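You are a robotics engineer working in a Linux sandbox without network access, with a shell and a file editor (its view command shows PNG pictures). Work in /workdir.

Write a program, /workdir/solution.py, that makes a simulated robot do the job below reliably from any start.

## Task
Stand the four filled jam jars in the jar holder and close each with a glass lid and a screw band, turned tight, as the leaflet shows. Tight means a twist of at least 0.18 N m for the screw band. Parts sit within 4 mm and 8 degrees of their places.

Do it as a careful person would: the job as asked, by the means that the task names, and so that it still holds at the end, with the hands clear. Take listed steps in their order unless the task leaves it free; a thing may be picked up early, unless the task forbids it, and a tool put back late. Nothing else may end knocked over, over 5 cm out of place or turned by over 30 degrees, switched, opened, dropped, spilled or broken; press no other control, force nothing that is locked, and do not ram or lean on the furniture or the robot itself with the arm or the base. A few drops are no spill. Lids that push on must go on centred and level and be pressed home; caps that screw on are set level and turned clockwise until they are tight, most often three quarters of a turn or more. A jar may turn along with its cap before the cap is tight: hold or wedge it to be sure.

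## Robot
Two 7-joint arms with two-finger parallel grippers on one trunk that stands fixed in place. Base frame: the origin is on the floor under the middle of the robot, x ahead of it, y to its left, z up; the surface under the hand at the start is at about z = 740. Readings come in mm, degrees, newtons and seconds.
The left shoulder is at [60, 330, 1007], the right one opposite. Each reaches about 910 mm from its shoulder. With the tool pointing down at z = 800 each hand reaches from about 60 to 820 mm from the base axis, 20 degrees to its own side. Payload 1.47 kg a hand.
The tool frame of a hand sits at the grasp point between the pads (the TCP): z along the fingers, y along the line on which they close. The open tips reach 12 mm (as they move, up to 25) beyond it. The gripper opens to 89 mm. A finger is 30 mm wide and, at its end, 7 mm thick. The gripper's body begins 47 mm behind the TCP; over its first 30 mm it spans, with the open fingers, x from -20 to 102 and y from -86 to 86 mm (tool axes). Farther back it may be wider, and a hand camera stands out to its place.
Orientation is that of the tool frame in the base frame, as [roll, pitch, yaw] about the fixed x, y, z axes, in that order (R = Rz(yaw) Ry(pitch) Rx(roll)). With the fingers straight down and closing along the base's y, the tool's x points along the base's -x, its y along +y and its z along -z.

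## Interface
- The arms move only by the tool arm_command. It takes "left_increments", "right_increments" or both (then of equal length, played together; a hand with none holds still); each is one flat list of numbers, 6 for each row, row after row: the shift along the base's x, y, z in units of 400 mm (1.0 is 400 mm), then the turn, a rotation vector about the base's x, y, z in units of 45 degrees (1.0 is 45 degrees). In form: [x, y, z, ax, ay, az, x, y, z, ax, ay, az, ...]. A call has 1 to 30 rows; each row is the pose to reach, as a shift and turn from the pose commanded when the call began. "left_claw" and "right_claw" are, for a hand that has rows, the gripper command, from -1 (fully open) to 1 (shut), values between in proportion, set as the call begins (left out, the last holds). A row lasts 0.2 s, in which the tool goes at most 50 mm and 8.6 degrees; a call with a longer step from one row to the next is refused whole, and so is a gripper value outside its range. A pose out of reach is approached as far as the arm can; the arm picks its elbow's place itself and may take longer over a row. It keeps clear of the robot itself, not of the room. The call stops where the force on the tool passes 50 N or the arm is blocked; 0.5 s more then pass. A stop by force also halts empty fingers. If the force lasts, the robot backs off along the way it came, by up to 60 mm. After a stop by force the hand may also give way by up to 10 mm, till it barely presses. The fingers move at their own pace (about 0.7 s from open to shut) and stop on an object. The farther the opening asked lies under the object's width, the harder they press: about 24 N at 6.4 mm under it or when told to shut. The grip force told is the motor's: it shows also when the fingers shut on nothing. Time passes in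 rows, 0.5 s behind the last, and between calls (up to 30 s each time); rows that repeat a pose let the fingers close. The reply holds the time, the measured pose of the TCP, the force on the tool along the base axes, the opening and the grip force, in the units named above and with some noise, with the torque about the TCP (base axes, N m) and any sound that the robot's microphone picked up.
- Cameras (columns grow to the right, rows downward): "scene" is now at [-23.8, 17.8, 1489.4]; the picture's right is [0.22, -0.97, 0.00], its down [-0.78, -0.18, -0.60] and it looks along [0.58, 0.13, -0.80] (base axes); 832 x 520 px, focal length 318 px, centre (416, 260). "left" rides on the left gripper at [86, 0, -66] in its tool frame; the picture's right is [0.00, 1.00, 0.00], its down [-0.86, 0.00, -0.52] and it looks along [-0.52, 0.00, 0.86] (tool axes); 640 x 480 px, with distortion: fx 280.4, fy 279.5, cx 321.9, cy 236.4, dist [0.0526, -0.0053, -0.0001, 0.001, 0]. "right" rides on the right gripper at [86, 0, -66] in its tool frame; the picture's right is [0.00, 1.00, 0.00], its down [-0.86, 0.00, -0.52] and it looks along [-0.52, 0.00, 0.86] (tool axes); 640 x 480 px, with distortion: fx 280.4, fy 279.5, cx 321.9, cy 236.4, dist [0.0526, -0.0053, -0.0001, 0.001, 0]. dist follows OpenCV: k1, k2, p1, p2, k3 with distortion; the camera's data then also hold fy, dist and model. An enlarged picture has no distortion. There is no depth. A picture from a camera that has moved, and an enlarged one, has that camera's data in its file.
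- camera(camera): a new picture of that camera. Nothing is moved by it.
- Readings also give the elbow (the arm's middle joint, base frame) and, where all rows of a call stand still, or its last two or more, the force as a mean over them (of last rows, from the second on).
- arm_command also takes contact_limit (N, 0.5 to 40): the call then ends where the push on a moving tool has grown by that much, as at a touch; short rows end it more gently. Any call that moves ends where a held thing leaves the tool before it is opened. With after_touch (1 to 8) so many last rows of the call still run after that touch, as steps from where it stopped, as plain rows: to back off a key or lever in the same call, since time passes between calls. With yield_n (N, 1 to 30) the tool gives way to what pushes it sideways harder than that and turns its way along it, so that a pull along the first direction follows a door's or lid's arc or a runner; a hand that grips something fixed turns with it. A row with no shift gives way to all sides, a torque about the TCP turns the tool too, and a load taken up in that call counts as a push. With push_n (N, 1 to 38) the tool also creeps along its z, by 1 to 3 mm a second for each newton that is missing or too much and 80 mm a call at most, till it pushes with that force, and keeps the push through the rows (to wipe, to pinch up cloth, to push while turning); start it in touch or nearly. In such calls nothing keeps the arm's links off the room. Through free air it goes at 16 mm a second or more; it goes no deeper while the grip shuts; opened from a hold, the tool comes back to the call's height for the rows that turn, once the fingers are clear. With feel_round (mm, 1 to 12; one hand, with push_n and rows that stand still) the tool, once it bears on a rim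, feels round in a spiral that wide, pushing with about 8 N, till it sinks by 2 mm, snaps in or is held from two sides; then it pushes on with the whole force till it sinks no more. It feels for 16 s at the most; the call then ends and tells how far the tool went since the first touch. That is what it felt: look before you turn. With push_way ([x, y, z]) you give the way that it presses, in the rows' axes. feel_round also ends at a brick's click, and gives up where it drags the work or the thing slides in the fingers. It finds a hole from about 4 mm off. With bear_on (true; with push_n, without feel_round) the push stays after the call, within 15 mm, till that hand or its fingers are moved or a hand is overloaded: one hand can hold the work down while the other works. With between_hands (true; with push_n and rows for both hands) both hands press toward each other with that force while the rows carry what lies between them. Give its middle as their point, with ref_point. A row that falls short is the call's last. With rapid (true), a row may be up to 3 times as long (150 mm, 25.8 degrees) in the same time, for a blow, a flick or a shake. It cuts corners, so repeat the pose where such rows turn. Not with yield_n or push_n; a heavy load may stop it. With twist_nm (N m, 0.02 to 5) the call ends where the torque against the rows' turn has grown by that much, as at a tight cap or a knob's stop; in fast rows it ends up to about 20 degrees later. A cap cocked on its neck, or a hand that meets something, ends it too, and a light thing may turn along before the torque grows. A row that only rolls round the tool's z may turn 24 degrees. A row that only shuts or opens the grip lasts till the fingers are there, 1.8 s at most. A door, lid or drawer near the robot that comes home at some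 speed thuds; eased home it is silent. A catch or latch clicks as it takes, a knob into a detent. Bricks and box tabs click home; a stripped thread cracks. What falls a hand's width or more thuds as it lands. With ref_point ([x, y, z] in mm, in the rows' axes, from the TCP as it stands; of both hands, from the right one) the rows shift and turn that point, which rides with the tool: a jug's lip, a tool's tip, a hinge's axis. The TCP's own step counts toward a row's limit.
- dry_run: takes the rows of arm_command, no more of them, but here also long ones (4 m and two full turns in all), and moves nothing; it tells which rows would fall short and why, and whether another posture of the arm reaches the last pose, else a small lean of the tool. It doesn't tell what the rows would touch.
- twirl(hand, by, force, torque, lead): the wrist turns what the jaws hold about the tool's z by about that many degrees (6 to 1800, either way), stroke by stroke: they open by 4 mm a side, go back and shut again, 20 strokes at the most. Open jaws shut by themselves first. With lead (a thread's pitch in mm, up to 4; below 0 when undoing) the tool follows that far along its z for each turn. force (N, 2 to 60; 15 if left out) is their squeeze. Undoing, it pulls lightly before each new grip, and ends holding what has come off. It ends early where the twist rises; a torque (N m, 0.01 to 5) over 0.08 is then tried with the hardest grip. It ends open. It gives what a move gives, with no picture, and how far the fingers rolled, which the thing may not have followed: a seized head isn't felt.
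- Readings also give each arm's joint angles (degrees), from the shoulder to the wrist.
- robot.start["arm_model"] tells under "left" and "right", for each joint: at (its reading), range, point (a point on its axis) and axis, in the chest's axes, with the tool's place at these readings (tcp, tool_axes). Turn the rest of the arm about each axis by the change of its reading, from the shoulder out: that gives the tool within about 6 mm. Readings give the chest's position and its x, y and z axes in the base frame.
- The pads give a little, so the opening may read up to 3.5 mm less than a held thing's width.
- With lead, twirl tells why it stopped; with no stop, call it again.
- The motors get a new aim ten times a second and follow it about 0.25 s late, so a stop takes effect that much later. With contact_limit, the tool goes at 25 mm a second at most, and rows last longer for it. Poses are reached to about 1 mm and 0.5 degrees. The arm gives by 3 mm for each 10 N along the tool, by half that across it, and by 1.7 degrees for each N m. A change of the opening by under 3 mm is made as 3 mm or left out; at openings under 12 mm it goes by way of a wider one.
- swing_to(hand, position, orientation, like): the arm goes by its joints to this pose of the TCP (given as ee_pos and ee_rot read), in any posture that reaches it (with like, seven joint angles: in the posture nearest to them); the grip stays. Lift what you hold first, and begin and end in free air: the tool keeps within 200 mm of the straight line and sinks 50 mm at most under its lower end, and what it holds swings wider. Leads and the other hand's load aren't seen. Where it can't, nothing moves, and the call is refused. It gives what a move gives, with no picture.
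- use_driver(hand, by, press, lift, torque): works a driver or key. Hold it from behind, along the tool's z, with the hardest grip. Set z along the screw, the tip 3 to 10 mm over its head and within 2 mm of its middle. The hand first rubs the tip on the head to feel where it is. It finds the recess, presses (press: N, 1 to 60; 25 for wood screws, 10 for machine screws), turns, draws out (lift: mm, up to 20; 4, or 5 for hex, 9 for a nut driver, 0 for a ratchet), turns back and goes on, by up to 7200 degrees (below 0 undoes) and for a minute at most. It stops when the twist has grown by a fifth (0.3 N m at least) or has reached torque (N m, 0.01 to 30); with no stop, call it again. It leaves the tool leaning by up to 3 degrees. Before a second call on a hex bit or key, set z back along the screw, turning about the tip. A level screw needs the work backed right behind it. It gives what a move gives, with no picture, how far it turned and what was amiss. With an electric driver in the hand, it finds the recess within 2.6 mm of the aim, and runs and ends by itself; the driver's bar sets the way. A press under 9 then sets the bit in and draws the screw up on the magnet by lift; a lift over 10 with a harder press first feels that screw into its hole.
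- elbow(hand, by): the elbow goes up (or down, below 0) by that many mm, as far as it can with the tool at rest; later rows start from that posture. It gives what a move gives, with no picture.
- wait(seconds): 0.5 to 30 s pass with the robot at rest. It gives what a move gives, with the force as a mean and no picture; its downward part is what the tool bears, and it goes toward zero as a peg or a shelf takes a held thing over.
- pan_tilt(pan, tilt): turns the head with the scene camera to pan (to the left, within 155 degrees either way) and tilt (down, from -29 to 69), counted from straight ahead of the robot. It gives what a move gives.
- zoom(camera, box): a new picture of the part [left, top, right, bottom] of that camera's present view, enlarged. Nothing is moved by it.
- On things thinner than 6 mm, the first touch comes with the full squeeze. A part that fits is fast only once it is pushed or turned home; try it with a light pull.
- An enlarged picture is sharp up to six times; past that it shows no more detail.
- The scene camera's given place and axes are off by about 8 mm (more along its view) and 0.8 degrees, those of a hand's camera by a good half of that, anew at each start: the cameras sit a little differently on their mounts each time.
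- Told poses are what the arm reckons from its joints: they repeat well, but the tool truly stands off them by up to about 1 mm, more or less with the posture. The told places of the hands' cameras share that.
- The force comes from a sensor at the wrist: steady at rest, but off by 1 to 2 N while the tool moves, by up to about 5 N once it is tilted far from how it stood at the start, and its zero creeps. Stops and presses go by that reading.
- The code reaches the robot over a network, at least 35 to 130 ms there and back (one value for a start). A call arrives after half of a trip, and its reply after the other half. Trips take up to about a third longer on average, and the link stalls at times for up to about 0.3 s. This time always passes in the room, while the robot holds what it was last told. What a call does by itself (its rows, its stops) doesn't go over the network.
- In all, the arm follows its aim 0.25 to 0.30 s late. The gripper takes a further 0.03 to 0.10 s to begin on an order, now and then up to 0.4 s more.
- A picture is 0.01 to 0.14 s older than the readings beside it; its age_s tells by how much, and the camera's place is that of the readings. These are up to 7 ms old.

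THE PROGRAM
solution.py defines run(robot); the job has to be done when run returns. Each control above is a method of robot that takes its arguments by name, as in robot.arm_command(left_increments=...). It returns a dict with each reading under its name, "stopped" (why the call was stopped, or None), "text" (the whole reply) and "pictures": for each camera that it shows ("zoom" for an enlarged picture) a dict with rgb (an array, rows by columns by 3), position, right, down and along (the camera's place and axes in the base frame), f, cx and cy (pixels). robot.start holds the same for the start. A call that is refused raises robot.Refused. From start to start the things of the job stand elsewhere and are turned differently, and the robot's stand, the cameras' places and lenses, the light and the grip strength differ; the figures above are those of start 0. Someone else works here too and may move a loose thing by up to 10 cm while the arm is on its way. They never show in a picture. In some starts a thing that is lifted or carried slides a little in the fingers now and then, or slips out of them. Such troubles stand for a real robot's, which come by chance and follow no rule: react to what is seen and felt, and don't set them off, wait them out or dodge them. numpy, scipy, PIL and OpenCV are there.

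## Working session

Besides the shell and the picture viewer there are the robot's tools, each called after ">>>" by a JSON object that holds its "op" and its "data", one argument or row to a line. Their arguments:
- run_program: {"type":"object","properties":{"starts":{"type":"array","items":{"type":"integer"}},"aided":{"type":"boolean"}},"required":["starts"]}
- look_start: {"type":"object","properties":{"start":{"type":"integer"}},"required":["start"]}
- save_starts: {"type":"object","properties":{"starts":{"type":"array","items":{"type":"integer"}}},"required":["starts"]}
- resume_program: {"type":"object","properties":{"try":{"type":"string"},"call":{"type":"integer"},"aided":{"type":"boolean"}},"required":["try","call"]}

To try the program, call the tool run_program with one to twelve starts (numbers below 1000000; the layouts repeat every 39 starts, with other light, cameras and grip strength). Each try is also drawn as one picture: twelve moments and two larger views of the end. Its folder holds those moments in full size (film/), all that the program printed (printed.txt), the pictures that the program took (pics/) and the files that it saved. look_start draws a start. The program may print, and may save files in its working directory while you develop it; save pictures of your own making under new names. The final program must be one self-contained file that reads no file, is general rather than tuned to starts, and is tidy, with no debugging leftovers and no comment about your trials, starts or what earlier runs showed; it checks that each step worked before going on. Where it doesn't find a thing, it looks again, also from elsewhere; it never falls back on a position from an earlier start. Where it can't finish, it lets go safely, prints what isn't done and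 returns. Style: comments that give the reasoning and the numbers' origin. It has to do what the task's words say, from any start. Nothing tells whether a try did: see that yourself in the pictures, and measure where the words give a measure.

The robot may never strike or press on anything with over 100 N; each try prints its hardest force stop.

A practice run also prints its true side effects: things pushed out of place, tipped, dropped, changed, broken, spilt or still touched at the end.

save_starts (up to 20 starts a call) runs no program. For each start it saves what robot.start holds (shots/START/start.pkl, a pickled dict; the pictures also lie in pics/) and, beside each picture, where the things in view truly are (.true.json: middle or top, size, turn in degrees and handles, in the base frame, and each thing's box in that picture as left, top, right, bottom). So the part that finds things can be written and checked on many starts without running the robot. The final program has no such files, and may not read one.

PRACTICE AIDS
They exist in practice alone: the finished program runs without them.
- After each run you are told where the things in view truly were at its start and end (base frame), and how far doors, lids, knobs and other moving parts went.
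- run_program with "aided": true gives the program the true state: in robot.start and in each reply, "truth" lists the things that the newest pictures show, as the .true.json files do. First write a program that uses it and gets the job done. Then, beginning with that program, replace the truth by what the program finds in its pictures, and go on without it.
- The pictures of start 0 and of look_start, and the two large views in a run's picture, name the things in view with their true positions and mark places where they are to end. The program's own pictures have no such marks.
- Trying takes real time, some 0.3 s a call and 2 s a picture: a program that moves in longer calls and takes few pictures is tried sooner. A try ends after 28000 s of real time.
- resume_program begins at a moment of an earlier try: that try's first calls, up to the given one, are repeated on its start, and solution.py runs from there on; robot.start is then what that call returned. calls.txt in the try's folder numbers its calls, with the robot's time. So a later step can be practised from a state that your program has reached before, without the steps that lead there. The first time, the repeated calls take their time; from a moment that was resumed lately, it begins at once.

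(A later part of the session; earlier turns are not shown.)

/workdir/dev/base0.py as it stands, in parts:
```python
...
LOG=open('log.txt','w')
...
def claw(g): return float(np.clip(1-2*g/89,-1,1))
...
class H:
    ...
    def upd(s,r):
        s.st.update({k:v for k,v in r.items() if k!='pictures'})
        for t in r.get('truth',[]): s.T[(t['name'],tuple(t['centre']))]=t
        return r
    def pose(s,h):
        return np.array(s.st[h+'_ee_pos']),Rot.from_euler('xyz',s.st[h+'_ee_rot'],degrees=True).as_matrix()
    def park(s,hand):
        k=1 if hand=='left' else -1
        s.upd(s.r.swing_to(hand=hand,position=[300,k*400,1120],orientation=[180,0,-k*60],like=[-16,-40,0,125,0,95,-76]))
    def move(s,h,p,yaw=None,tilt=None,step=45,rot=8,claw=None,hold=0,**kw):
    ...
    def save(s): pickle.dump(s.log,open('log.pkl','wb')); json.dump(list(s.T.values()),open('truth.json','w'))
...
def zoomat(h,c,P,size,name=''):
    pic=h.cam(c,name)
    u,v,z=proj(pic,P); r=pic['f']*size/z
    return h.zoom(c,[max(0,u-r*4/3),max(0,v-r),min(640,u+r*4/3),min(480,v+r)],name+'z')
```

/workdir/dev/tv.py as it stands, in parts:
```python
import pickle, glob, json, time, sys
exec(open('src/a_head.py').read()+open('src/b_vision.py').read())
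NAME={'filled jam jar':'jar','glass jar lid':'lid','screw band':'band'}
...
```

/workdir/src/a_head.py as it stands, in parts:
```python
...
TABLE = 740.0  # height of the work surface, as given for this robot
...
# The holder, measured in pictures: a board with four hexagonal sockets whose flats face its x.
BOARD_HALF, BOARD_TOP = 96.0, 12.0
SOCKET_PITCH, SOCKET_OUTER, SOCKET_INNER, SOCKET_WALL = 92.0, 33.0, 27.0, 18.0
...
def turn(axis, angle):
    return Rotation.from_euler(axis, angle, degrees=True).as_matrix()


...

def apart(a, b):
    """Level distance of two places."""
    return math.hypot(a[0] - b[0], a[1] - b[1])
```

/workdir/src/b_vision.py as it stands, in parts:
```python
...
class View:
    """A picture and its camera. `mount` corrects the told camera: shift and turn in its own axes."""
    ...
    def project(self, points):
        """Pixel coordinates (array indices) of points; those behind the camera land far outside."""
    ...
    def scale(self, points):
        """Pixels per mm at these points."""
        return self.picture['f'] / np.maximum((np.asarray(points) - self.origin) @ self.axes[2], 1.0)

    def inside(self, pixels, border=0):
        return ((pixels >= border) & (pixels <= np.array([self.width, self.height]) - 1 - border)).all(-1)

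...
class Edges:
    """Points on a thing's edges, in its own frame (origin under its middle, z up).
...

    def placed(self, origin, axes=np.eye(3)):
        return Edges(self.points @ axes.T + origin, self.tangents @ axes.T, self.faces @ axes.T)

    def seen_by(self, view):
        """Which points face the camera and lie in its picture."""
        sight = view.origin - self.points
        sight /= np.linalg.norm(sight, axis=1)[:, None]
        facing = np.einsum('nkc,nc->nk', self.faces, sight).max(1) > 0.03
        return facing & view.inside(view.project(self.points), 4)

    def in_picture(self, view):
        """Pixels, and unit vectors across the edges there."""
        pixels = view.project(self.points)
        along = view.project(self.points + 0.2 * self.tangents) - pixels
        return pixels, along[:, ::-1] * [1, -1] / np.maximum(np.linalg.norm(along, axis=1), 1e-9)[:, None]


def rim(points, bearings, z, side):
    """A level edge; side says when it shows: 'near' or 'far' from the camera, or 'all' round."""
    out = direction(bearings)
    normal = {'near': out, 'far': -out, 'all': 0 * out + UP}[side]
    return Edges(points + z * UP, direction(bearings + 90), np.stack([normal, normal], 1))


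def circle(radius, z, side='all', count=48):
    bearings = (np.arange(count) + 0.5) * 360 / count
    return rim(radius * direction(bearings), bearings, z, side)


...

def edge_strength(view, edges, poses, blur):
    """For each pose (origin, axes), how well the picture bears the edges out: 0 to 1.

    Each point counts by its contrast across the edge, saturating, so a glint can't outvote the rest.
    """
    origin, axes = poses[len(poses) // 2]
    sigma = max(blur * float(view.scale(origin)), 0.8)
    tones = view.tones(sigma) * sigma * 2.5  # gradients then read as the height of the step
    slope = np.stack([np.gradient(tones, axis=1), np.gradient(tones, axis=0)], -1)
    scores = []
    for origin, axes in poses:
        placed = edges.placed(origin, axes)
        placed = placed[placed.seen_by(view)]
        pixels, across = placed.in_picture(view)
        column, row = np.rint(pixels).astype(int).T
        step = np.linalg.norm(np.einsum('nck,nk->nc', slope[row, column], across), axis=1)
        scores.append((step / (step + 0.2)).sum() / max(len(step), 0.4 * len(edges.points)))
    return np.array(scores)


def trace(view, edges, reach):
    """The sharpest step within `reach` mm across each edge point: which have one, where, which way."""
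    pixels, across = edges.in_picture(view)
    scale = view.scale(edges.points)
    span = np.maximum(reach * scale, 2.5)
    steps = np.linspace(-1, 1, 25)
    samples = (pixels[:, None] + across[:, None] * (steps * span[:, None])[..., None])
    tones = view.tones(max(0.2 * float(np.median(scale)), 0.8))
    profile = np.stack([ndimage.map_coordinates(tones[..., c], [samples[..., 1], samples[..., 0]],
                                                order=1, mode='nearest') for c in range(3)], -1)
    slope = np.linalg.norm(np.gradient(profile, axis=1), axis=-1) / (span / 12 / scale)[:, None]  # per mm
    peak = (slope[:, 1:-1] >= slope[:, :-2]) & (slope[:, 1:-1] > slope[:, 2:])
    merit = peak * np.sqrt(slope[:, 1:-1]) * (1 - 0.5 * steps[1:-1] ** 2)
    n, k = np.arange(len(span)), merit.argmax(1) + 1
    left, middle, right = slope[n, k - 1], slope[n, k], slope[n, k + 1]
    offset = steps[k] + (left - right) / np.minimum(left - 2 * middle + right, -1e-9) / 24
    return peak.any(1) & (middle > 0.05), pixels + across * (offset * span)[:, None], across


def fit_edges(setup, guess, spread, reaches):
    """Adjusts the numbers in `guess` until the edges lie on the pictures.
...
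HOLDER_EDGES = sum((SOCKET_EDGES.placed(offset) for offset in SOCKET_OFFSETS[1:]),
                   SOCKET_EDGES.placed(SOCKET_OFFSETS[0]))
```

```bash
cd /workdir; cat > dev/e7.py <<'EOF'
def near(r,name,p):
    return min([t for t in r['truth'] if t['name']==name],key=lambda t:np.hypot(t['centre'][0]-p[0],t['centre'][1]-p[1]))
def run(robot):
    h=H(robot); h.upd(robot.start); h.park('left'); h.park('right')
    C=np.array([569.3,84.6]); S=[C+[46,-46],C+[-46,-46],C+[46,46],C+[-46,46]]
    for i,(p,s) in enumerate(zip([(395,267),(494,257),(675,262),(584,418)],S)):
        a='left'
        h.move(a,[p[0],p[1],900],-90,0,claw=claw(70))
        t=near(h.upd(robot.camera(camera=a)),'filled jam jar',p); p=t['centre']; yaw=t['yaw']+60*round((-90-t['yaw'])/60)
        h.move(a,[p[0],p[1],860],yaw,0)
        zoomat(h,a,[p[0],p[1],780],60,'jarhover%d'%i)
        h.move(a,[p[0],p[1],792],step=15)
        h.move(a,[p[0],p[1],792],claw=1,hold=3)
        h.move(a,[p[0],p[1],900],step=25)
        h.move(a,[s[0],s[1],900],-90 if i%2 else -150,0)
        zoomat(h,a,[s[0],s[1],885],55,'jarheld%d'%i)
        h.move(a,[s[0],s[1],830],step=20)
        zoomat(h,a,[s[0],s[1],780],60,'jarover%d'%i)
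        h.move(a,[s[0],s[1],796],step=2.5,contact_limit=6)
        h.move(a,h.pose(a)[0],claw=claw(64),hold=3)
        h.move(a,[s[0],s[1],900],step=25)
        zoomat(h,a,[s[0],s[1],800],55,'jarset%d'%i)
        print(near(h.upd(robot.camera(camera=a)),'filled jam jar',s),file=LOG)
    for i,(p,s) in enumerate(zip([(699,67),(327,113),(440,-3),(501,-114)],S)):
        a='left'
        h.move(a,[p[0],p[1],900],-130,0,claw=claw(60))
        t=near(h.upd(robot.camera(camera=a)),'glass jar lid',p); p=t['centre']
        h.move(a,[p[0],p[1],800])
        zoomat(h,a,[p[0],p[1],748],40,'lidhover%d'%i)
        h.move(a,[p[0],p[1],768],step=15)
        h.move(a,[p[0],p[1],768],claw=1,hold=3)
        h.move(a,[p[0],p[1],900],step=25)
        h.move(a,[s[0],s[1],900],-130,0)
        zoomat(h,a,[s[0],s[1],880],40,'lidheld%d'%i)
        h.move(a,[s[0],s[1],875],step=20)
        zoomat(h,a,[s[0],s[1],835],50,'lidover%d'%i)
        h.move(a,[s[0],s[1],840],step=2.5,contact_limit=4)
        h.move(a,h.pose(a)[0],claw=claw(60),hold=3)
        h.move(a,[s[0],s[1],900],step=25)
        zoomat(h,a,[s[0],s[1],825],45,'lidset%d'%i)
        print(near(h.upd(robot.camera(camera=a)),'glass jar lid',s),file=LOG)
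    h.move(a,[400,300,1000]); h.park(a)
    for i,(p,s) in enumerate(zip([(697,-79),(706,-205),(586,-144),(406,119)],S)):
        a='right'
        if i==2: continue
        h.move(a,[p[0],p[1],900],90,0,claw=claw(66))
        t=near(h.upd(robot.camera(camera=a)),'screw band',p); p=t['centre']
        h.move(a,[p[0],p[1],810])
        zoomat(h,a,[p[0],p[1],748],40,'bandhover%d'%i)
        h.move(a,[p[0],p[1],767],step=15)
        h.move(a,[p[0],p[1],767],claw=1,hold=3)
        h.move(a,[p[0],p[1],900],step=25)
        h.move(a,[s[0],s[1],900],90,0)
        zoomat(h,a,[s[0],s[1],880],40,'bandheld%d'%i)
        h.move(a,[s[0],s[1],875],step=20)
        zoomat(h,a,[s[0],s[1],835],50,'bandover%d'%i)
        h.move(a,[s[0],s[1],835],step=2.5,contact_limit=4)
        print(near(h.upd(robot.camera(camera=a)),'screw band',s),file=LOG)
        if i==3: break
        for k in range(3):
            r=h.upd(robot.twirl(hand=a,by=720,force=15,torque=0.3,lead=3))
            print(r['text'],file=LOG)
            print(near(h.upd(robot.camera(camera=a)),'screw band',s),file=LOG)
            if r['stopped']: break
        h.move(a,[s[0],s[1],900],step=25)
        zoomat(h,a,[s[0],s[1],825],45,'bandset%d'%i)
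    h.save()
EOF
cat dev/base0.py dev/e7.py > solution.py
```

```text
(no output)
```

>>> {"op": "run_program", "data": {
  "starts": [0],
  "aided": true
}}

```text
start 0: the program ran to its end; ended at 288 s after 222 calls; force stops 0; side effects: jj band is still touched; picture: runs/010_start0/film.png
truly, at the start (base frame, mm): filled jam jar middle [395.0, 267.0, 777.0], turned -42.0 degrees; glass jar lid middle [501.0, -114.0, 748.0], turned -170.0 degrees; filled jam jar middle [494.0, 257.0, 777.0], turned -145.0 degrees; glass jar lid middle [327.0, 113.0, 748.0], turned 173.0 degrees; filled jam jar middle [675.0, 262.0, 777.0], turned 166.0 degrees; glass jar lid middle [440.0, -3.0, 748.0], turned -156.0 degrees; filled jam jar middle [584.0, 418.0, 777.0], turned 105.0 degrees; glass jar lid middle [699.0, 67.0, 748.0], turned -67.0 degrees; screw band middle [406.0, 119.0, 750.0], turned 128.0 degrees; screw band middle [586.0, -144.0, 750.0], turned -36.0 degrees; screw band middle [706.0, -205.0, 750.0], turned 105.0 degrees; screw band middle [697.0, -79.0, 750.0], turned 139.0 degrees; sound rhubarb stick middle [537.0, -292.0, 757.0], turned 3.0 degrees; blemished rhubarb stick middle [537.0, -346.0, 757.0], turned -2.0 degrees; sound rhubarb stick middle [663.0, -292.0, 757.0], turned 0.0 degrees; sound rhubarb stick middle [537.0, -400.0, 757.0], turned 4.0 degrees
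truly, at the end (base frame, mm): filled jam jar middle [616.0, 39.0, 791.0], turned -93.0 degrees; glass jar lid middle [523.0, 131.0, 830.0], turned -170.0 degrees; filled jam jar middle [524.0, 39.0, 791.0], turned -150.0 degrees; glass jar lid middle [524.0, 38.0, 830.0], turned 173.0 degrees; filled jam jar middle [615.0, 131.0, 791.0], turned 90.0 degrees; glass jar lid middle [342.0, 14.0, 748.0], turned -153.0 degrees; filled jam jar middle [524.0, 131.0, 791.0], turned 90.0 degrees; glass jar lid middle [615.0, 40.0, 830.0], turned -70.0 degrees; screw band middle [524.0, 131.0, 832.0], turned 129.0 degrees; screw band middle [586.0, -144.0, 750.0], turned -36.0 degrees; screw band middle [524.0, 39.0, 827.0], turned 5.0 degrees; screw band middle [616.0, 39.0, 827.0], turned 38.0 degrees; jar closing leaflet middle [870.0, 124.0, 873.0], turned -90.0 degrees; sound rhubarb stick middle [537.0, -292.0, 757.0], turned 3.0 degrees
```

```bash
cd /workdir; cut -c1-420 runs/010_start0/log.txt | sed -e "s/'q'//" | awk '{ if ($1=="move") { gsub(/q \[[^]]*\]/,""); } print }' | sed -n '1,22p;41,52p;83,140p'
```

```text
move left [395. 267. 900.] err [-0.3 -0.4 -0.3] 0.42  F [0.3, 0.0, -0.5] M [0.0, 0.03, -0.01] gap 70.0 0.1 None t 9.8
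move left [395. 267. 860.] err [0.3 0.8 0.3] 0.33  F [0.2, 0.3, 0.0] M [-0.04, 0.03, 0.0] gap 70.0 0.1 None t 11.0
move left [395. 267. 792.] err [ 0.4 -0.9 -0.4] 0.3  F [0.4, 0.2, -0.1] M [-0.03, 0.06, 0.0] gap 70.0 0.1 None t 13.0
move left [395. 267. 792.] err [-0.5  0.8 -0.1] 0.1  F [0.2, 0.2, -0.2] M [-0.03, 0.01, 0.0] gap 52.1 23.9 None t 14.6
move left [395. 267. 900.] err [ 0.1 -0.4  0.3] 0.2  F [0.4, -0.1, -3.1] M [0.01, 0.05, -0.01] gap 52.1 23.6 None t 16.2
move left [615.3  38.6 900. ] err [-0.1  0.5  0.4] 0.37  F [0.2, -0.1, -2.1] M [0.01, 0.0, -0.01] gap 52.1 24.2 None t 18.5
move left [615.3  38.6 830. ] err [-0.4 -0.1  0.2] 0.14  F [0.2, 0.1, -2.2] M [0.0, 0.03, 0.0] gap 52.1 23.5 None t 20.2
move left [615.3  38.6 796. ] err [ 0.6  0.  22. ] 0.14  F [0.1, 0.1, -2.5] M [0.0, 0.01, -0.01] gap 52.1 23.8 stopped in row 7 (left hand): the force on the tool changed by as much as was asked; the commanded pose now lies on the row's line, as far along as the tool got t 22.6
move left [615.9  38.6 818. ] err [-0.4 -0.1 -0.2] 0.14  F [0.1, 0.0, 0.3] M [0.0, 0.02, -0.01] gap 63.7 0.0 None t 24.0
move left [615.3  38.6 900. ] err [ 0.1 -0.3  0.3] 0.1  F [0.3, -0.2, -0.1] M [0.04, 0.05, 0.0] gap 63.7 0.0 None t 25.5
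{'name': 'filled jam jar', 'centre': [616.0, 39.0, 791.0], 'size': [60.0, 52.0, 74.0], 'yaw': -90.0, 'tilt': 0, 'foot_top_z': [754.0, 828.0]}
move left [494. 257. 900.] err [-0.6  0.7  0.4] 0.36  F [-0.1, 0.0, -0.2] M [0.01, -0.01, 0.0] gap 69.6 0.0 None t 28.3
move left [494. 257. 860.] err [ 1.1 -0.2 -0.1] 0.41  F [0.2, -0.4, -0.9] M [0.07, 0.02, -0.01] gap 69.6 0.1 None t 29.3
move left [494. 257. 792.] err [-0.7 -0.8 -0.1] 0.45  F [-0.7, -0.3, -0.5] M [0.04, -0.1, 0.0] gap 69.6 0.0 None t 31.2
move left [494. 257. 792.] err [0.5 0.2 0.2] 0.1  F [-0.3, -0.5, 2.3] M [0.07, 0.09, -0.01] gap 52.1 24.1 None t 32.6
move left [494. 257. 900.] err [-0.6  0.3 -0.6] 0.14  F [-0.1, -0.1, -2.8] M [0.01, -0.02, -0.01] gap 52.1 24.0 None t 34.3
move left [523.3  38.6 900. ] err [0.2 0.1 0.3] 0.22  F [0.5, 0.3, -2.6] M [-0.03, 0.06, 0.0] gap 52.1 24.0 None t 36.0
move left [523.3  38.6 830. ] err [ 0.1 -0.7 -0.7] 0.41  F [-0.1, 0.0, -2.2] M [0.0, -0.01, 0.0] gap 52.1 24.2 None t 37.7
move left [523.3  38.6 796. ] err [ 0.3  0.  13.1] 0.1  F [-0.2, 0.1, -2.5] M [-0.02, -0.03, 0.0] gap 52.1 24.0 stopped in row 12 (left hand): the force on the tool changed by as much as was asked; the commanded pose now lies on the row's line, as far along as the tool got t 41.0
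move left [523.6  38.6 809.1] err [-0.1  0.  -0.1] 0.1  F [-0.3, 0.0, -0.1] M [0.01, -0.03, 0.0] gap 63.7 0.0 None t 42.6
move left [523.3  38.6 900. ] err [-0.5  0.1 -0.3] 0.1  F [-0.5, -0.2, -0.6] M [0.03, -0.07, 0.0] gap 63.7 0.1 None t 44.1
{'name': 'filled jam jar', 'centre': [524.0, 40.0, 791.0], 'size': [60.0, 52.0, 74.0], 'yaw': -150.0, 'tilt': 0, 'foot_top_z': [754.0, 828.0]}
move left [523.3 130.6 796. ] err [ 0.4  0.2 10.1] 0.14  F [0.0, 0.6, -2.9] M [-0.02, -0.02, -0.01] gap 52.1 23.6 stopped in row 13 (left hand): the force on the tool changed by as much as was asked; the commanded pose now lies on the row's line, as far along as the tool got t 80.4
move left [523.7 130.8 806.1] err [-0.1  0.  -0.1] 0.0  F [-0.1, -0.1, -0.4] M [0.02, -0.01, -0.01] gap 63.7 0.0 None t 81.8
move left [523.3 130.6 900. ] err [-0.8  0.2  0.3] 0.1  F [-0.5, 0.2, -0.6] M [-0.02, -0.07, -0.01] gap 63.7 0.1 None t 83.3
{'name': 'filled jam jar', 'centre': [524.0, 131.0, 791.0], 'size': [60.0, 52.0, 74.0], 'yaw': 89.0, 'tilt': 0, 'foot_top_z': [754.0, 828.0]}
move left [699.  67. 900.] err [ 0.4 -0.5  0.2] 0.44  F [-0.1, -0.2, 0.3] M [0.03, -0.03, -0.01] gap 59.5 0.1 None t 85.3
move left [699.  67. 800.] err [ 0.9 -0.3  1.4] 0.3  F [0.4, -0.5, 0.2] M [0.06, 0.06, 0.01] gap 59.5 0.1 None t 86.7
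move left [699.  67. 768.] err [ 0.1 -0.1  6.5] 0.52  F [-2.6, 0.8, 11.1] M [0.18, 0.41, 0.0] gap 61.2 3.9 None t 88.2
move left [699.  67. 768.] err [ 2.4 -0.2  9.7] 0.59  F [-6.6, 4.0, 22.3] M [0.11, 0.3, -0.01] gap 29.0 23.9 None t 89.7
move left [699.  67. 900.] err [ -3.4   1.  -18.1] 0.62  F [0.1, 0.1, -0.3] M [0.01, 0.02, 0.0] gap 28.7 24.0 None t 91.5
move left [615.3  38.6 900. ] err [ 0.4  0.5 -0.2] 0.37  F [0.1, 0.2, -0.6] M [-0.02, 0.03, -0.01] gap 28.7 23.4 None t 92.8
move left [615.3  38.6 875. ] err [ 0.1 -1.   0.6] 0.2  F [0.3, 0.0, -0.5] M [-0.01, 0.04, -0.01] gap 28.7 23.6 None t 94.1
move left [615.3  38.6 840. ] err [-0.3  0.  20.9] 0.45  F [0.7, 1.3, 0.6] M [0.0, -0.01, -0.02] gap 28.3 23.8 stopped in row 9 (left hand): the force on the tool changed by as much as was asked; the commanded pose now lies on the row's line, as far along as the tool got t 96.7
move left [523.3 130.6 900. ] err [ 0.  -0.4  1. ] 0.14  F [-0.3, -0.6, -0.4] M [0.08, -0.02, 0.0] gap 44.4 24.1 None t 147.3
move left [523.3 130.6 875. ] err [ 0.6 -0.5 -0.2] 0.46  F [0.1, 0.2, -0.6] M [-0.03, 0.02, 0.0] gap 44.4 23.6 None t 148.7
move left [523.3 130.6 840. ] err [ 0.6  0.4 10.7] 0.14  F [0.4, 0.2, 0.4] M [0.0, 0.1, 0.0] gap 44.4 24.0 stopped in row 12 (left hand): the force on the tool changed by as much as was asked; the commanded pose now lies on the row's line, as far along as the tool got t 151.9
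move left [523.9 131.  850.7] err [0. 0. 0.] 0.14  F [0.5, 0.2, 0.2] M [-0.03, 0.08, 0.0] gap 60.5 0.0 None t 153.4
move left [523.3 130.6 900. ] err [-0.5  0.4 -0.3] 0.41  F [-0.1, 0.1, 0.1] M [-0.01, 0.0, -0.01] gap 60.5 0.0 None t 154.5
{'name': 'glass jar lid', 'centre': [524.0, 131.0, 830.0], 'size': [44.0, 44.0, 16.0], 'yaw': -170.0, 'tilt': 0, 'foot_top_z': [822.0, 837.0]}
move left [ 400.  300. 1000.] err [-0.7 -0.7  0.4] 0.1  F [0.0, 0.0, 0.0] M [0.01, 0.0, 0.0] gap 60.5 0.0 None t 156.7
move right [697. -79. 900.] err [ 0.8 -0.2  1.4] 0.14  F [0.8, 0.6, 1.0] M [-0.07, 0.09, 0.0] gap 66.1 0.1 None t 161.9
move right [697. -79. 810.] err [-0.1  0.3  0.2] 0.14  F [0.2, 0.5, 0.3] M [-0.07, 0.03, 0.0] gap 66.1 0.2 None t 164.2
move right [697. -79. 767.] err [-0.5 -0.1 -1.4] 0.14  F [0.2, 0.1, 0.1] M [-0.01, 0.03, 0.0] gap 66.1 0.1 None t 166.5
move right [697. -79. 767.] err [-0.7 -0.4 -0.2] 0.1  F [0.2, 0.4, 0.2] M [-0.05, 0.03, 0.0] gap 52.5 23.8 None t 168.0
move right [697. -79. 900.] err [0.3 0.4 0.3] 0.33  F [0.1, 0.5, 0.1] M [-0.07, 0.02, 0.0] gap 52.5 24.0 None t 170.0
move right [615.3  38.6 900. ] err [-0.1  0.  -0.4] 0.22  F [0.1, 0.0, 0.1] M [-0.02, 0.01, 0.0] gap 52.5 23.6 None t 171.6
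move right [615.3  38.6 875. ] err [ 0.4 -0.1 -0.3] 0.2  F [0.0, 0.4, 0.2] M [-0.04, -0.01, 0.0] gap 52.5 23.7 None t 172.9
move right [615.3  38.6 835. ] err [ 0.4 -0.1 11.8] 0.22  F [-0.3, 0.1, 0.6] M [-0.02, -0.05, -0.01] gap 52.5 23.7 stopped in row 13 (right hand): the force on the tool changed by as much as was asked; the commanded pose now lies on the row's line, as far along as the tool got t 176.5
{'name': 'screw band', 'centre': [616.0, 39.0, 832.0], 'size': [51.0, 52.0, 20.0], 'yaw': 139.0, 'tilt': 0, 'foot_top_z': [821.0, 842.0]}
t: 214.2
left_ee_pos: [299.9, 399.6, 1120.0]
left_ee_rot: [-180.0, 0.1, -60.0]
left_ft_force: [-0.2, 0.1, 0.0]
left_mean force: [-0.12, 0.19, -0.05]
left_moment: [-0.01, -0.02, -0.01]
left_finger_gap: 60.5
left_finger_force: 0.0
left_joint angles: [-15.4, -42.6, -0.4, 127.3, -0.4, 95.4, -75.7]
left_elbow: [-93.9, 288.0, 1258.0]
right_ee_pos: [616.7, 39.2, 842.5]
right_ee_rot: [-179.8, 0.1, 25.4]
right_ft_force: [0.2, 0.2, 0.2]
right_mean force: [0.0, 0.2, 0.14]
right_moment: [-0.03, 0.03, 0.01]
right_finger_gap: 65.5
right_finger_force: 0.0
right_joint angles: [28.6, 47.2, 7.8, 68.8, -6.1, 64.4, 11.2]
right_elbow: [275.9, -204.0, 1168.1]
chest position: [0.0, 0.2, 1006.9]
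chest axes: [[1.0, 0.0, 0.0], [0.0, 1.0, 0.0], [0.0, 0.0, 1.0]]
head pan, tilt: [12.8, 53.3]
fingers rolled: 469.0
strokes: 5
stopped: the twist at the wrist rose to the torque asked for
{'name': 'screw band', 'centre': [616.0, 39.0, 827.0], 'size': [51.0, 52.0, 20.0], 'yaw': 38.0, 'tilt': 0, 'foot_top_z': [816.0, 837.0]}
move right [615.3  38.6 900. ] err [-0.9  0.2  0.5] 0.22  F [0.0, 0.1, 0.3] M [-0.01, 0.01, 0.0] gap 65.5 0.0 None t 215.8
move right [ 706. -205.  900.] err [ 0.6 -0.9 -0.7] 0.46  F [-0.1, 0.2, 0.1] M [-0.02, -0.03, 0.0] gap 65.5 0.1 None t 218.8
move right [ 706. -205.  810.] err [0.2 0.8 0.2] 0.22  F [-0.2, 0.2, -0.2] M [-0.02, -0.02, 0.01] gap 65.5 0.1 None t 220.2
move right [ 706. -205.  767.] err [-0.7 -0.4 -0.2] 0.2  F [-0.2, 0.4, 0.0] M [-0.06, -0.03, 0.0] gap 65.5 0.0 None t 221.7
move right [ 706. -205.  767.] err [ 0.  -0.1 -0.2] 0.17  F [-0.2, 0.4, 0.2] M [-0.05, -0.03, 0.0] gap 51.4 23.6 None t 223.1
move right [ 706. -205.  900.] err [-0.5  0.  -0.6] 0.0  F [0.2, 0.1, -0.8] M [0.0, 0.03, 0.0] gap 51.4 23.5 None t 225.0
move right [523.3  38.6 900. ] err [ 1.7 -0.7  1.1] 0.17  F [-0.2, 0.4, 0.2] M [-0.05, -0.03, 0.0] gap 51.4 23.3 None t 227.9
move right [523.3  38.6 875. ] err [-0.3  1.4 -0.2] 0.1  F [-0.1, 0.2, 0.1] M [-0.02, -0.01, 0.0] gap 51.4 23.9 None t 230.0
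move right [523.3  38.6 835. ] err [ 0.   0.6 13.2] 0.14  F [0.1, 1.0, 0.4] M [-0.05, -0.06, 0.02] gap 51.1 23.6 stopped in row 13 (right hand): the force on the tool changed by as much as was asked; the commanded pose now lies on the row's line, as far along as the tool got t 233.4
{'name': 'screw band', 'centre': [523.0, 39.0, 832.0], 'size': [51.0, 52.0, 20.0], 'yaw': 105.0, 'tilt': 0, 'foot_top_z': [821.0, 842.0]}
t: 270.2
left_ee_pos: [299.9, 399.6, 1120.0]
left_ee_rot: [-180.0, 0.1, -60.0]
left_ft_force: [0.3, 0.3, -0.2]
left_mean force: [0.35, 0.21, -0.15]
left_moment: [-0.04, 0.05, 0.0]
```

View /workdir/runs/010_start0/film.png

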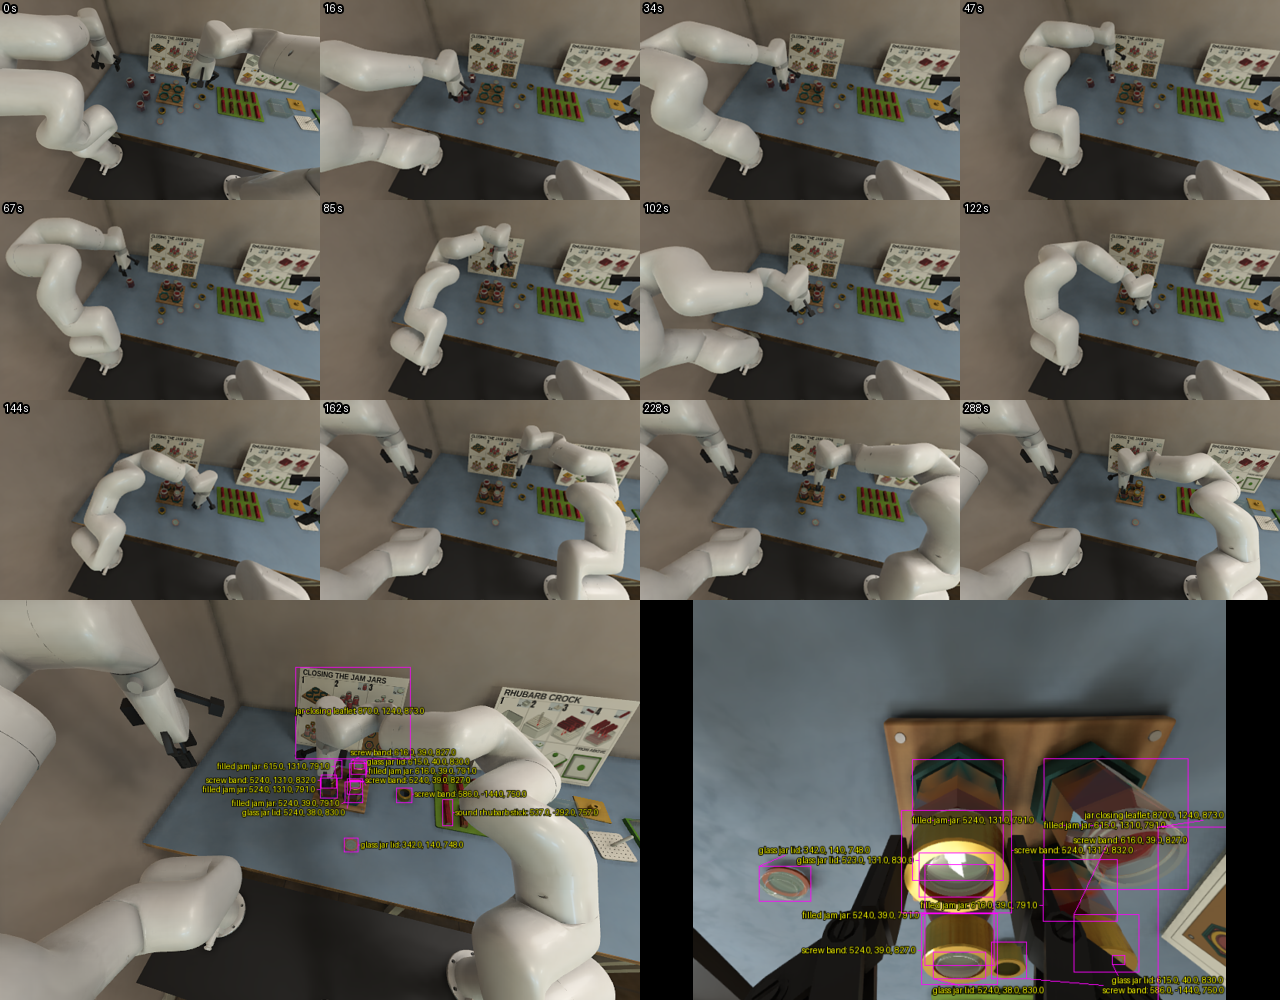

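```bash
cd /workdir; cat > dev/pics.py <<'EOF'
import sys,pickle,cv2,numpy as np
L={n:(p,s) for n,p,s in pickle.load(open(sys.argv[1],'rb'))}
cols=int(sys.argv[2]); w=int(sys.argv[3]); ims=[]
for n in sys.argv[4:]:
    im=cv2.resize(L[n][0]['rgb'][:,:,::-1],(w,w*3//4),interpolation=cv2.INTER_AREA); cv2.putText(im,n,(4,16),0,.5,(0,255,255)); ims.append(im)
while len(ims)%cols: ims.append(0*ims[0])
cv2.imwrite('out/g.png',np.vstack([np.hstack(ims[i:i+cols]) for i in range(0,len(ims),cols)]))
EOF
python dev/pics.py runs/010_start0/log.pkl 4 440 jarhover1z jarheld1z jarover1z jarset1z lidhover3z lidheld3z lidover3z lidset3z bandhover1z bandheld1z bandover1z bandset1z
```

```text
(no output)
```

View /workdir/out/g.png

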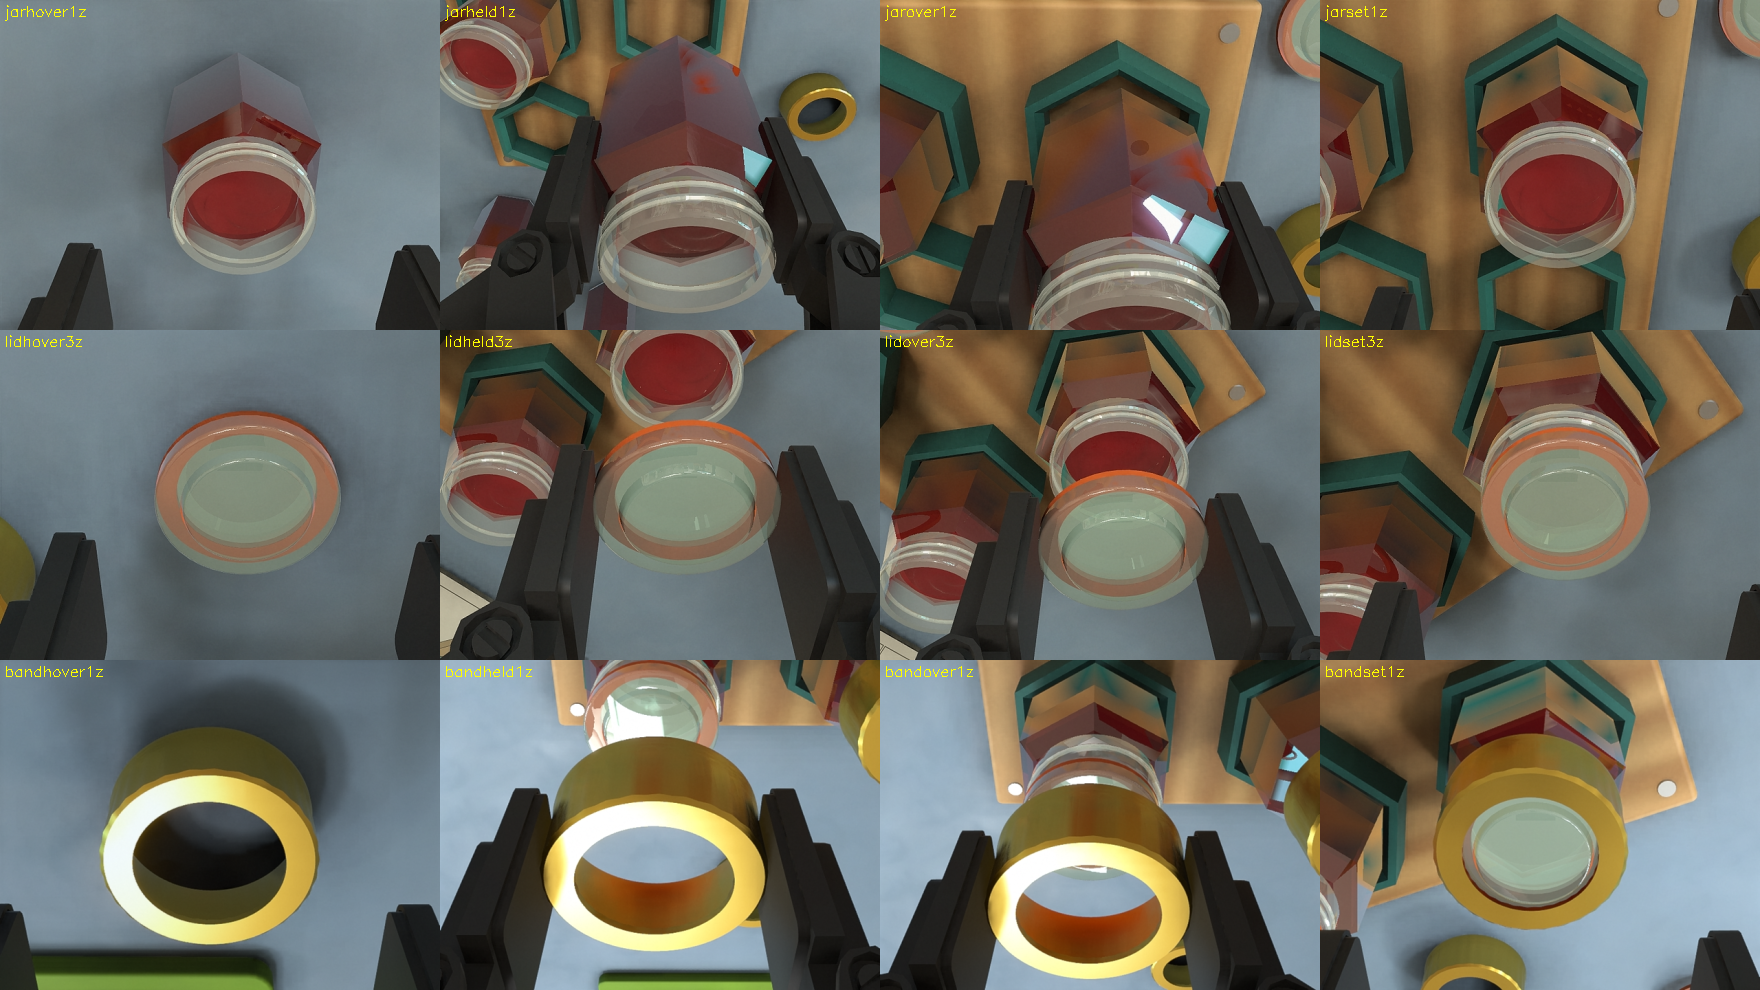

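```bash
cd /workdir; cut -c1-250 runs/010_start0/log.txt | awk '{ if ($1=="move") { gsub(/q \[[^]]*\]/,""); } print }' | sed -n '53,80p' | cut -c1-170;  python dev/pics.py runs/010_start0/log.pkl 3 440 lidhover1 lidhover2 lidhover0 jarhover2 jarheld2 bandhover0
```

```text
move left [615.   38.6 860.9] err [-0.4 -0.2 -0.1] 0.2  F [0.0, 0.3, -0.1] M [-0.04, 0.02, 0.0] gap 60.5 0.1 None t 98.2
move left [615.3  38.6 900. ] err [0.5 0.1 0.2] 0.36  F [0.2, 0.1, -1.3] M [0.0, 0.03, -0.01] gap 60.5 0.1 None t 99.3
{'name': 'glass jar lid', 'centre': [616.0, 39.0, 830.0], 'size': [44.0, 44.0, 16.0], 'yaw': -67.0, 'tilt': 0, 'foot_top_z': [822.0, 837.0]}
move left [327. 113. 900.] err [-0.1  0.5 -0.9] 0.14  F [-0.3, 0.0, -0.3] M [0.01, -0.03, 0.0] gap 60.5 0.1 None t 101.9
move left [327. 113. 800.] err [-0.2 -0.2 -0.1] 0.22  F [0.2, 0.2, -0.2] M [-0.03, 0.04, 0.0] gap 60.5 0.0 None t 103.3
move left [327. 113. 768.] err [ 0.5 -0.3  0.6] 0.14  F [0.0, -0.1, -0.2] M [0.01, 0.01, 0.0] gap 60.5 0.0 None t 104.8
move left [327. 113. 768.] err [-0.6 -0.2  0.3] 0.0  F [-0.1, -0.1, 0.1] M [0.02, -0.01, 0.0] gap 44.4 23.7 None t 106.7
move left [327. 113. 900.] err [-0.2  0.2  0. ] 0.1  F [0.1, -0.1, -0.9] M [0.02, 0.02, 0.0] gap 44.4 23.7 None t 108.5
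move left [523.3  38.6 900. ] err [ 0.6 -0.1 -0.7] 0.1  F [-0.2, -0.4, -0.7] M [0.05, -0.01, 0.0] gap 44.4 23.5 None t 110.2
move left [523.3  38.6 875. ] err [-0.6  0.   0.6] 0.0  F [0.4, 0.1, -0.8] M [-0.01, 0.06, -0.01] gap 44.4 24.6 None t 111.5
move left [523.3  38.6 840. ] err [-0.6  0.5 10.3] 0.1  F [0.2, 0.3, 0.1] M [-0.02, 0.03, -0.01] gap 44.4 23.8 stopped in row 13 (left hand): the force on the tool change
move left [522.7  39.1 850.3] err [ 1.5 -0.9  0. ] 0.1  F [0.2, 0.1, -0.1] M [-0.01, 0.05, 0.01] gap 59.8 0.1 None t 116.5
move left [523.3  38.6 900. ] err [-0.5 -0.2  0. ] 0.5  F [0.0, 0.7, -0.4] M [-0.09, 0.01, 0.0] gap 59.8 0.1 None t 117.6
{'name': 'glass jar lid', 'centre': [523.0, 39.0, 830.0], 'size': [44.0, 44.0, 16.0], 'yaw': 173.0, 'tilt': 0, 'foot_top_z': [822.0, 837.0]}
move left [440.  -3. 900.] err [-0.7  0.6  0.5] 0.0  F [0.3, 0.1, -0.2] M [-0.01, 0.07, 0.0] gap 59.8 0.0 None t 119.4
move left [440.  -3. 800.] err [ 0.3 -0.9 -0.2] 0.14  F [0.0, 0.0, 0.0] M [-0.04, 0.01, 0.0] gap 59.8 0.0 None t 120.8
move left [440.  -3. 768.] err [ 3.1 -1.4  4.5] 1.0  F [1.8, -1.1, 7.4] M [-0.08, -0.24, -0.01] gap 61.6 2.7 None t 122.3
move left [440.  -3. 768.] err [-3.5  1.6 -3.7] 0.83  F [-1.3, 0.1, 4.0] M [0.06, -0.02, 0.0] gap 0.0 17.8 None t 123.8
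move left [440.  -3. 900.] err [ 0.   0.9 -1.3] 0.22  F [0.1, 0.4, -0.4] M [-0.05, 0.03, 0.0] gap 0.0 17.4 None t 125.6
move left [615.3 130.6 900. ] err [ 1.  -0.4  0.4] 0.24  F [-0.1, -0.8, 0.1] M [0.1, 0.0, 0.0] gap 0.0 17.7 None t 127.3
move left [615.3 130.6 875. ] err [0.  0.7 0.1] 0.3  F [0.3, 0.0, -0.5] M [0.01, 0.05, 0.0] gap 0.0 18.2 None t 128.6
move left [615.3 130.6 840. ] err [-0.2 -0.6 -0.4] 0.14  F [0.0, -0.3, -0.1] M [0.04, 0.0, -0.01] gap 0.0 17.2 None t 132.6
move left [615.1 130.  839.6] err [ 0.2 -0.1  1.8] 0.22  F [-0.4, 0.3, 3.4] M [0.09, 0.06, -0.03] gap 62.3 0.8 None t 134.7
move left [615.3 130.6 900. ] err [-0.8  0.5 -1.9] 0.1  F [-0.1, 0.4, 0.2] M [-0.05, 0.0, -0.01] gap 60.5 0.1 None t 136.0
{'name': 'glass jar lid', 'centre': [616.0, 39.0, 830.0], 'size': [44.0, 44.0, 16.0], 'yaw': -67.0, 'tilt': 0, 'foot_top_z': [822.0, 837.0]}
move left [ 501. -114.  900.] err [ 0.3 -1.2  0.5] 0.1  F [-0.1, -0.2, 0.4] M [-0.01, 0.0, -0.01] gap 60.5 0.1 None t 138.6
move left [ 501. -114.  800.] err [ 0.1  0.8 -0.4] 0.22  F [-0.1, 0.2, -0.2] M [-0.02, -0.01, 0.0] gap 60.5 0.1 None t 140.2
move left [ 501. -114.  768.] err [0.6 0.2 0.5] 0.1  F [0.6, 0.5, -0.1] M [-0.07, 0.09, 0.01] gap 60.5 0.0 None t 141.7
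```

View /workdir/out/g.png

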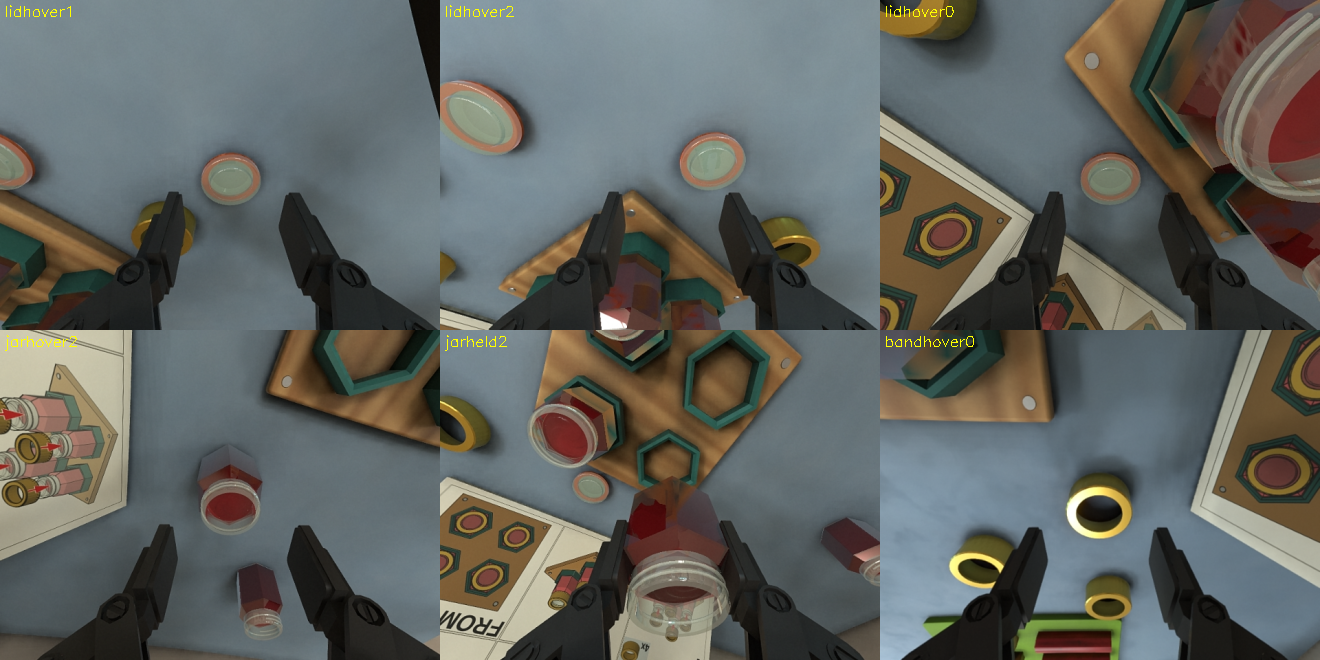

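```bash
cd /workdir; python - <<'EOF'
import re
s=open('src/b_vision.py').read()
a=s.index('def edge_strength'); b=s.index('def trace')
s=s[:a]+'''def edge_strength(view, edges, poses, blur):
    """For each pose (origin, axes), how well the picture bears the edges out: 0 to 1.

    Each point counts by its contrast across the edge, saturating, so a glint can't outvote the rest.
    """
    origins, axes = (np.array(column) for column in zip(*poses))
    sigma = max(blur * float(view.scale(origins.mean(0))), 0.8)
    tones = view.tones(sigma) * sigma * 2.5  # gradients then read as the height of the step
    slope = np.stack([np.gradient(tones, axis=1), np.gradient(tones, axis=0)], -1)
    placed = edges.placed(origins[:, None], axes)
    pixels, across = placed.in_picture(view)
    seen = placed.seen_by(view)
    column, row = np.moveaxis(np.rint(pixels * seen[..., None]).astype(int), -1, 0)
    step = np.linalg.norm(np.einsum('...ck,...k->...c', slope[row, column], across), axis=-1) * seen
    return (step / (step + 0.2)).sum(1) / np.maximum(seen.sum(1), 0.4 * len(edges.points))


'''+s[b:]
a=s.index('    def placed(self'); b=s.index('def rim(')
s=s[:a]+'''    def placed(self, origin, axes=np.eye(3)):
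        """The edges at a pose, or at each of a stack of poses."""
        back = np.swapaxes(axes, -1, -2)
        return Edges(self.points @ back + origin, self.tangents @ back, self.faces @ back[..., None, :, :])

    def seen_by(self, view):
        """Which points face the camera and lie in its picture."""
        sight = unit(view.origin - self.points)
        facing = (self.faces * sight[..., None, :]).sum(-1).max(-1) > 0.03
        return facing & view.inside(view.project(self.points), 4)

    def in_picture(self, view):
        """Pixels, and unit vectors across the edges there."""
        pixels = view.project(self.points)
        along = unit(view.project(self.points + 0.2 * self.tangents) - pixels)
        return pixels, along[..., ::-1] * [1, -1]


'''+s[b:]
open('src/b_vision.py','w').write(s)
s=open('src/a_head.py').read()
s=s.replace('96.0, 12.0','96.0, 14.0').replace('def apart(','''def unit(vectors):
    return vectors / np.maximum(np.linalg.norm(vectors, axis=-1, keepdims=True), 1e-9)


def apart(''')
open('src/a_head.py','w').write(s)
EOF
cat > dev/lib.py <<'EOF'
import pickle, glob, json, time, sys
exec(open('src/a_head.py').read()+open('src/b_vision.py').read())
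np.set_printoptions(precision=2,suppress=True,linewidth=200)
def load(f): return {n:(p,s) for n,p,s in pickle.load(open(f,'rb'))}
def overlay(view,edges,label='',reach=0.7,k=1):
    im=cv2.resize(view.picture['rgb'][:,:,::-1],None,fx=k,fy=k,interpolation=cv2.INTER_CUBIC).copy()
    e=edges[edges.seen_by(view)]
    if len(e.points):
      f,px,ac=trace(view,e,reach); p=view.project(e.points); miss=np.abs(((p-px)*ac).sum(1))/view.scale(e.points)
      for q,ok in zip(p,f&(miss<.4)): cv2.circle(im,tuple(int(round(v*16)) for v in (q+.5)*k-.5),24,(0,255,0) if ok else (255,0,255),-1,cv2.LINE_AA,4)
    cv2.putText(im,label,(4,18),0,.6,(0,255,255),2); return im
def sheet(ims,cols,w,out='out/g.png'):
    ims=[cv2.resize(i,(w,w*3//4),interpolation=cv2.INTER_AREA) for i in ims]
    while len(ims)%cols: ims.append(0*ims[0])
    cv2.imwrite(out,np.vstack([np.hstack(ims[i:i+cols]) for i in range(0,len(ims),cols)]))
def tool(s,h): return np.array(s[h+'_ee_pos']),Rotation.from_euler('xyz',s[h+'_ee_rot'],degrees=True).as_matrix()
EOF
cat > dev/t1.py <<'EOF'
exec(open('dev/lib.py').read())
L=[(p,s) for n,p,s in pickle.load(open('runs/003_start0/log.pkl','rb')) if n=='rightz']
for p,s in L: print(s['right_ee_pos'],s['right_ee_rot'])
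def setup(x): return [(View(p,x[3:]),HOLDER_EDGES.placed([x[0],x[1],TABLE],turn('z',x[2]))) for p,s in L]
t=time.time()
x,share=fit_edges(setup,np.array([567,83,0,0,0,0,0,0,0.]),np.array([10,10,3,5,5,5,.6,.6,.6]),(5,3,2,1.2,.8))
print(x,share,time.time()-t)
sheet([overlay(v,e) for v,e in setup(x)],3,600)
EOF
python dev/t1.py
```

```text
[560.3, 90.2, 899.6] [-179.5, 0.4, -179.8]
[560.5, 89.5, 901.1] [179.7, 0.0, 135.1]
[559.4, 90.0, 899.6] [-180.0, -0.2, 89.7]
[560.3, 90.4, 899.8] [179.8, 0.2, 45.3]
[560.4, 90.1, 900.8] [-180.0, 0.0, -0.1]
[559.4, 90.2, 859.6] [-179.8, -0.2, -45.2]
[569.    84.26  -6.48  12.73  -1.54  -4.33   0.12  -3.57   5.46] 0.9700704225352113 0.3336496353149414
```

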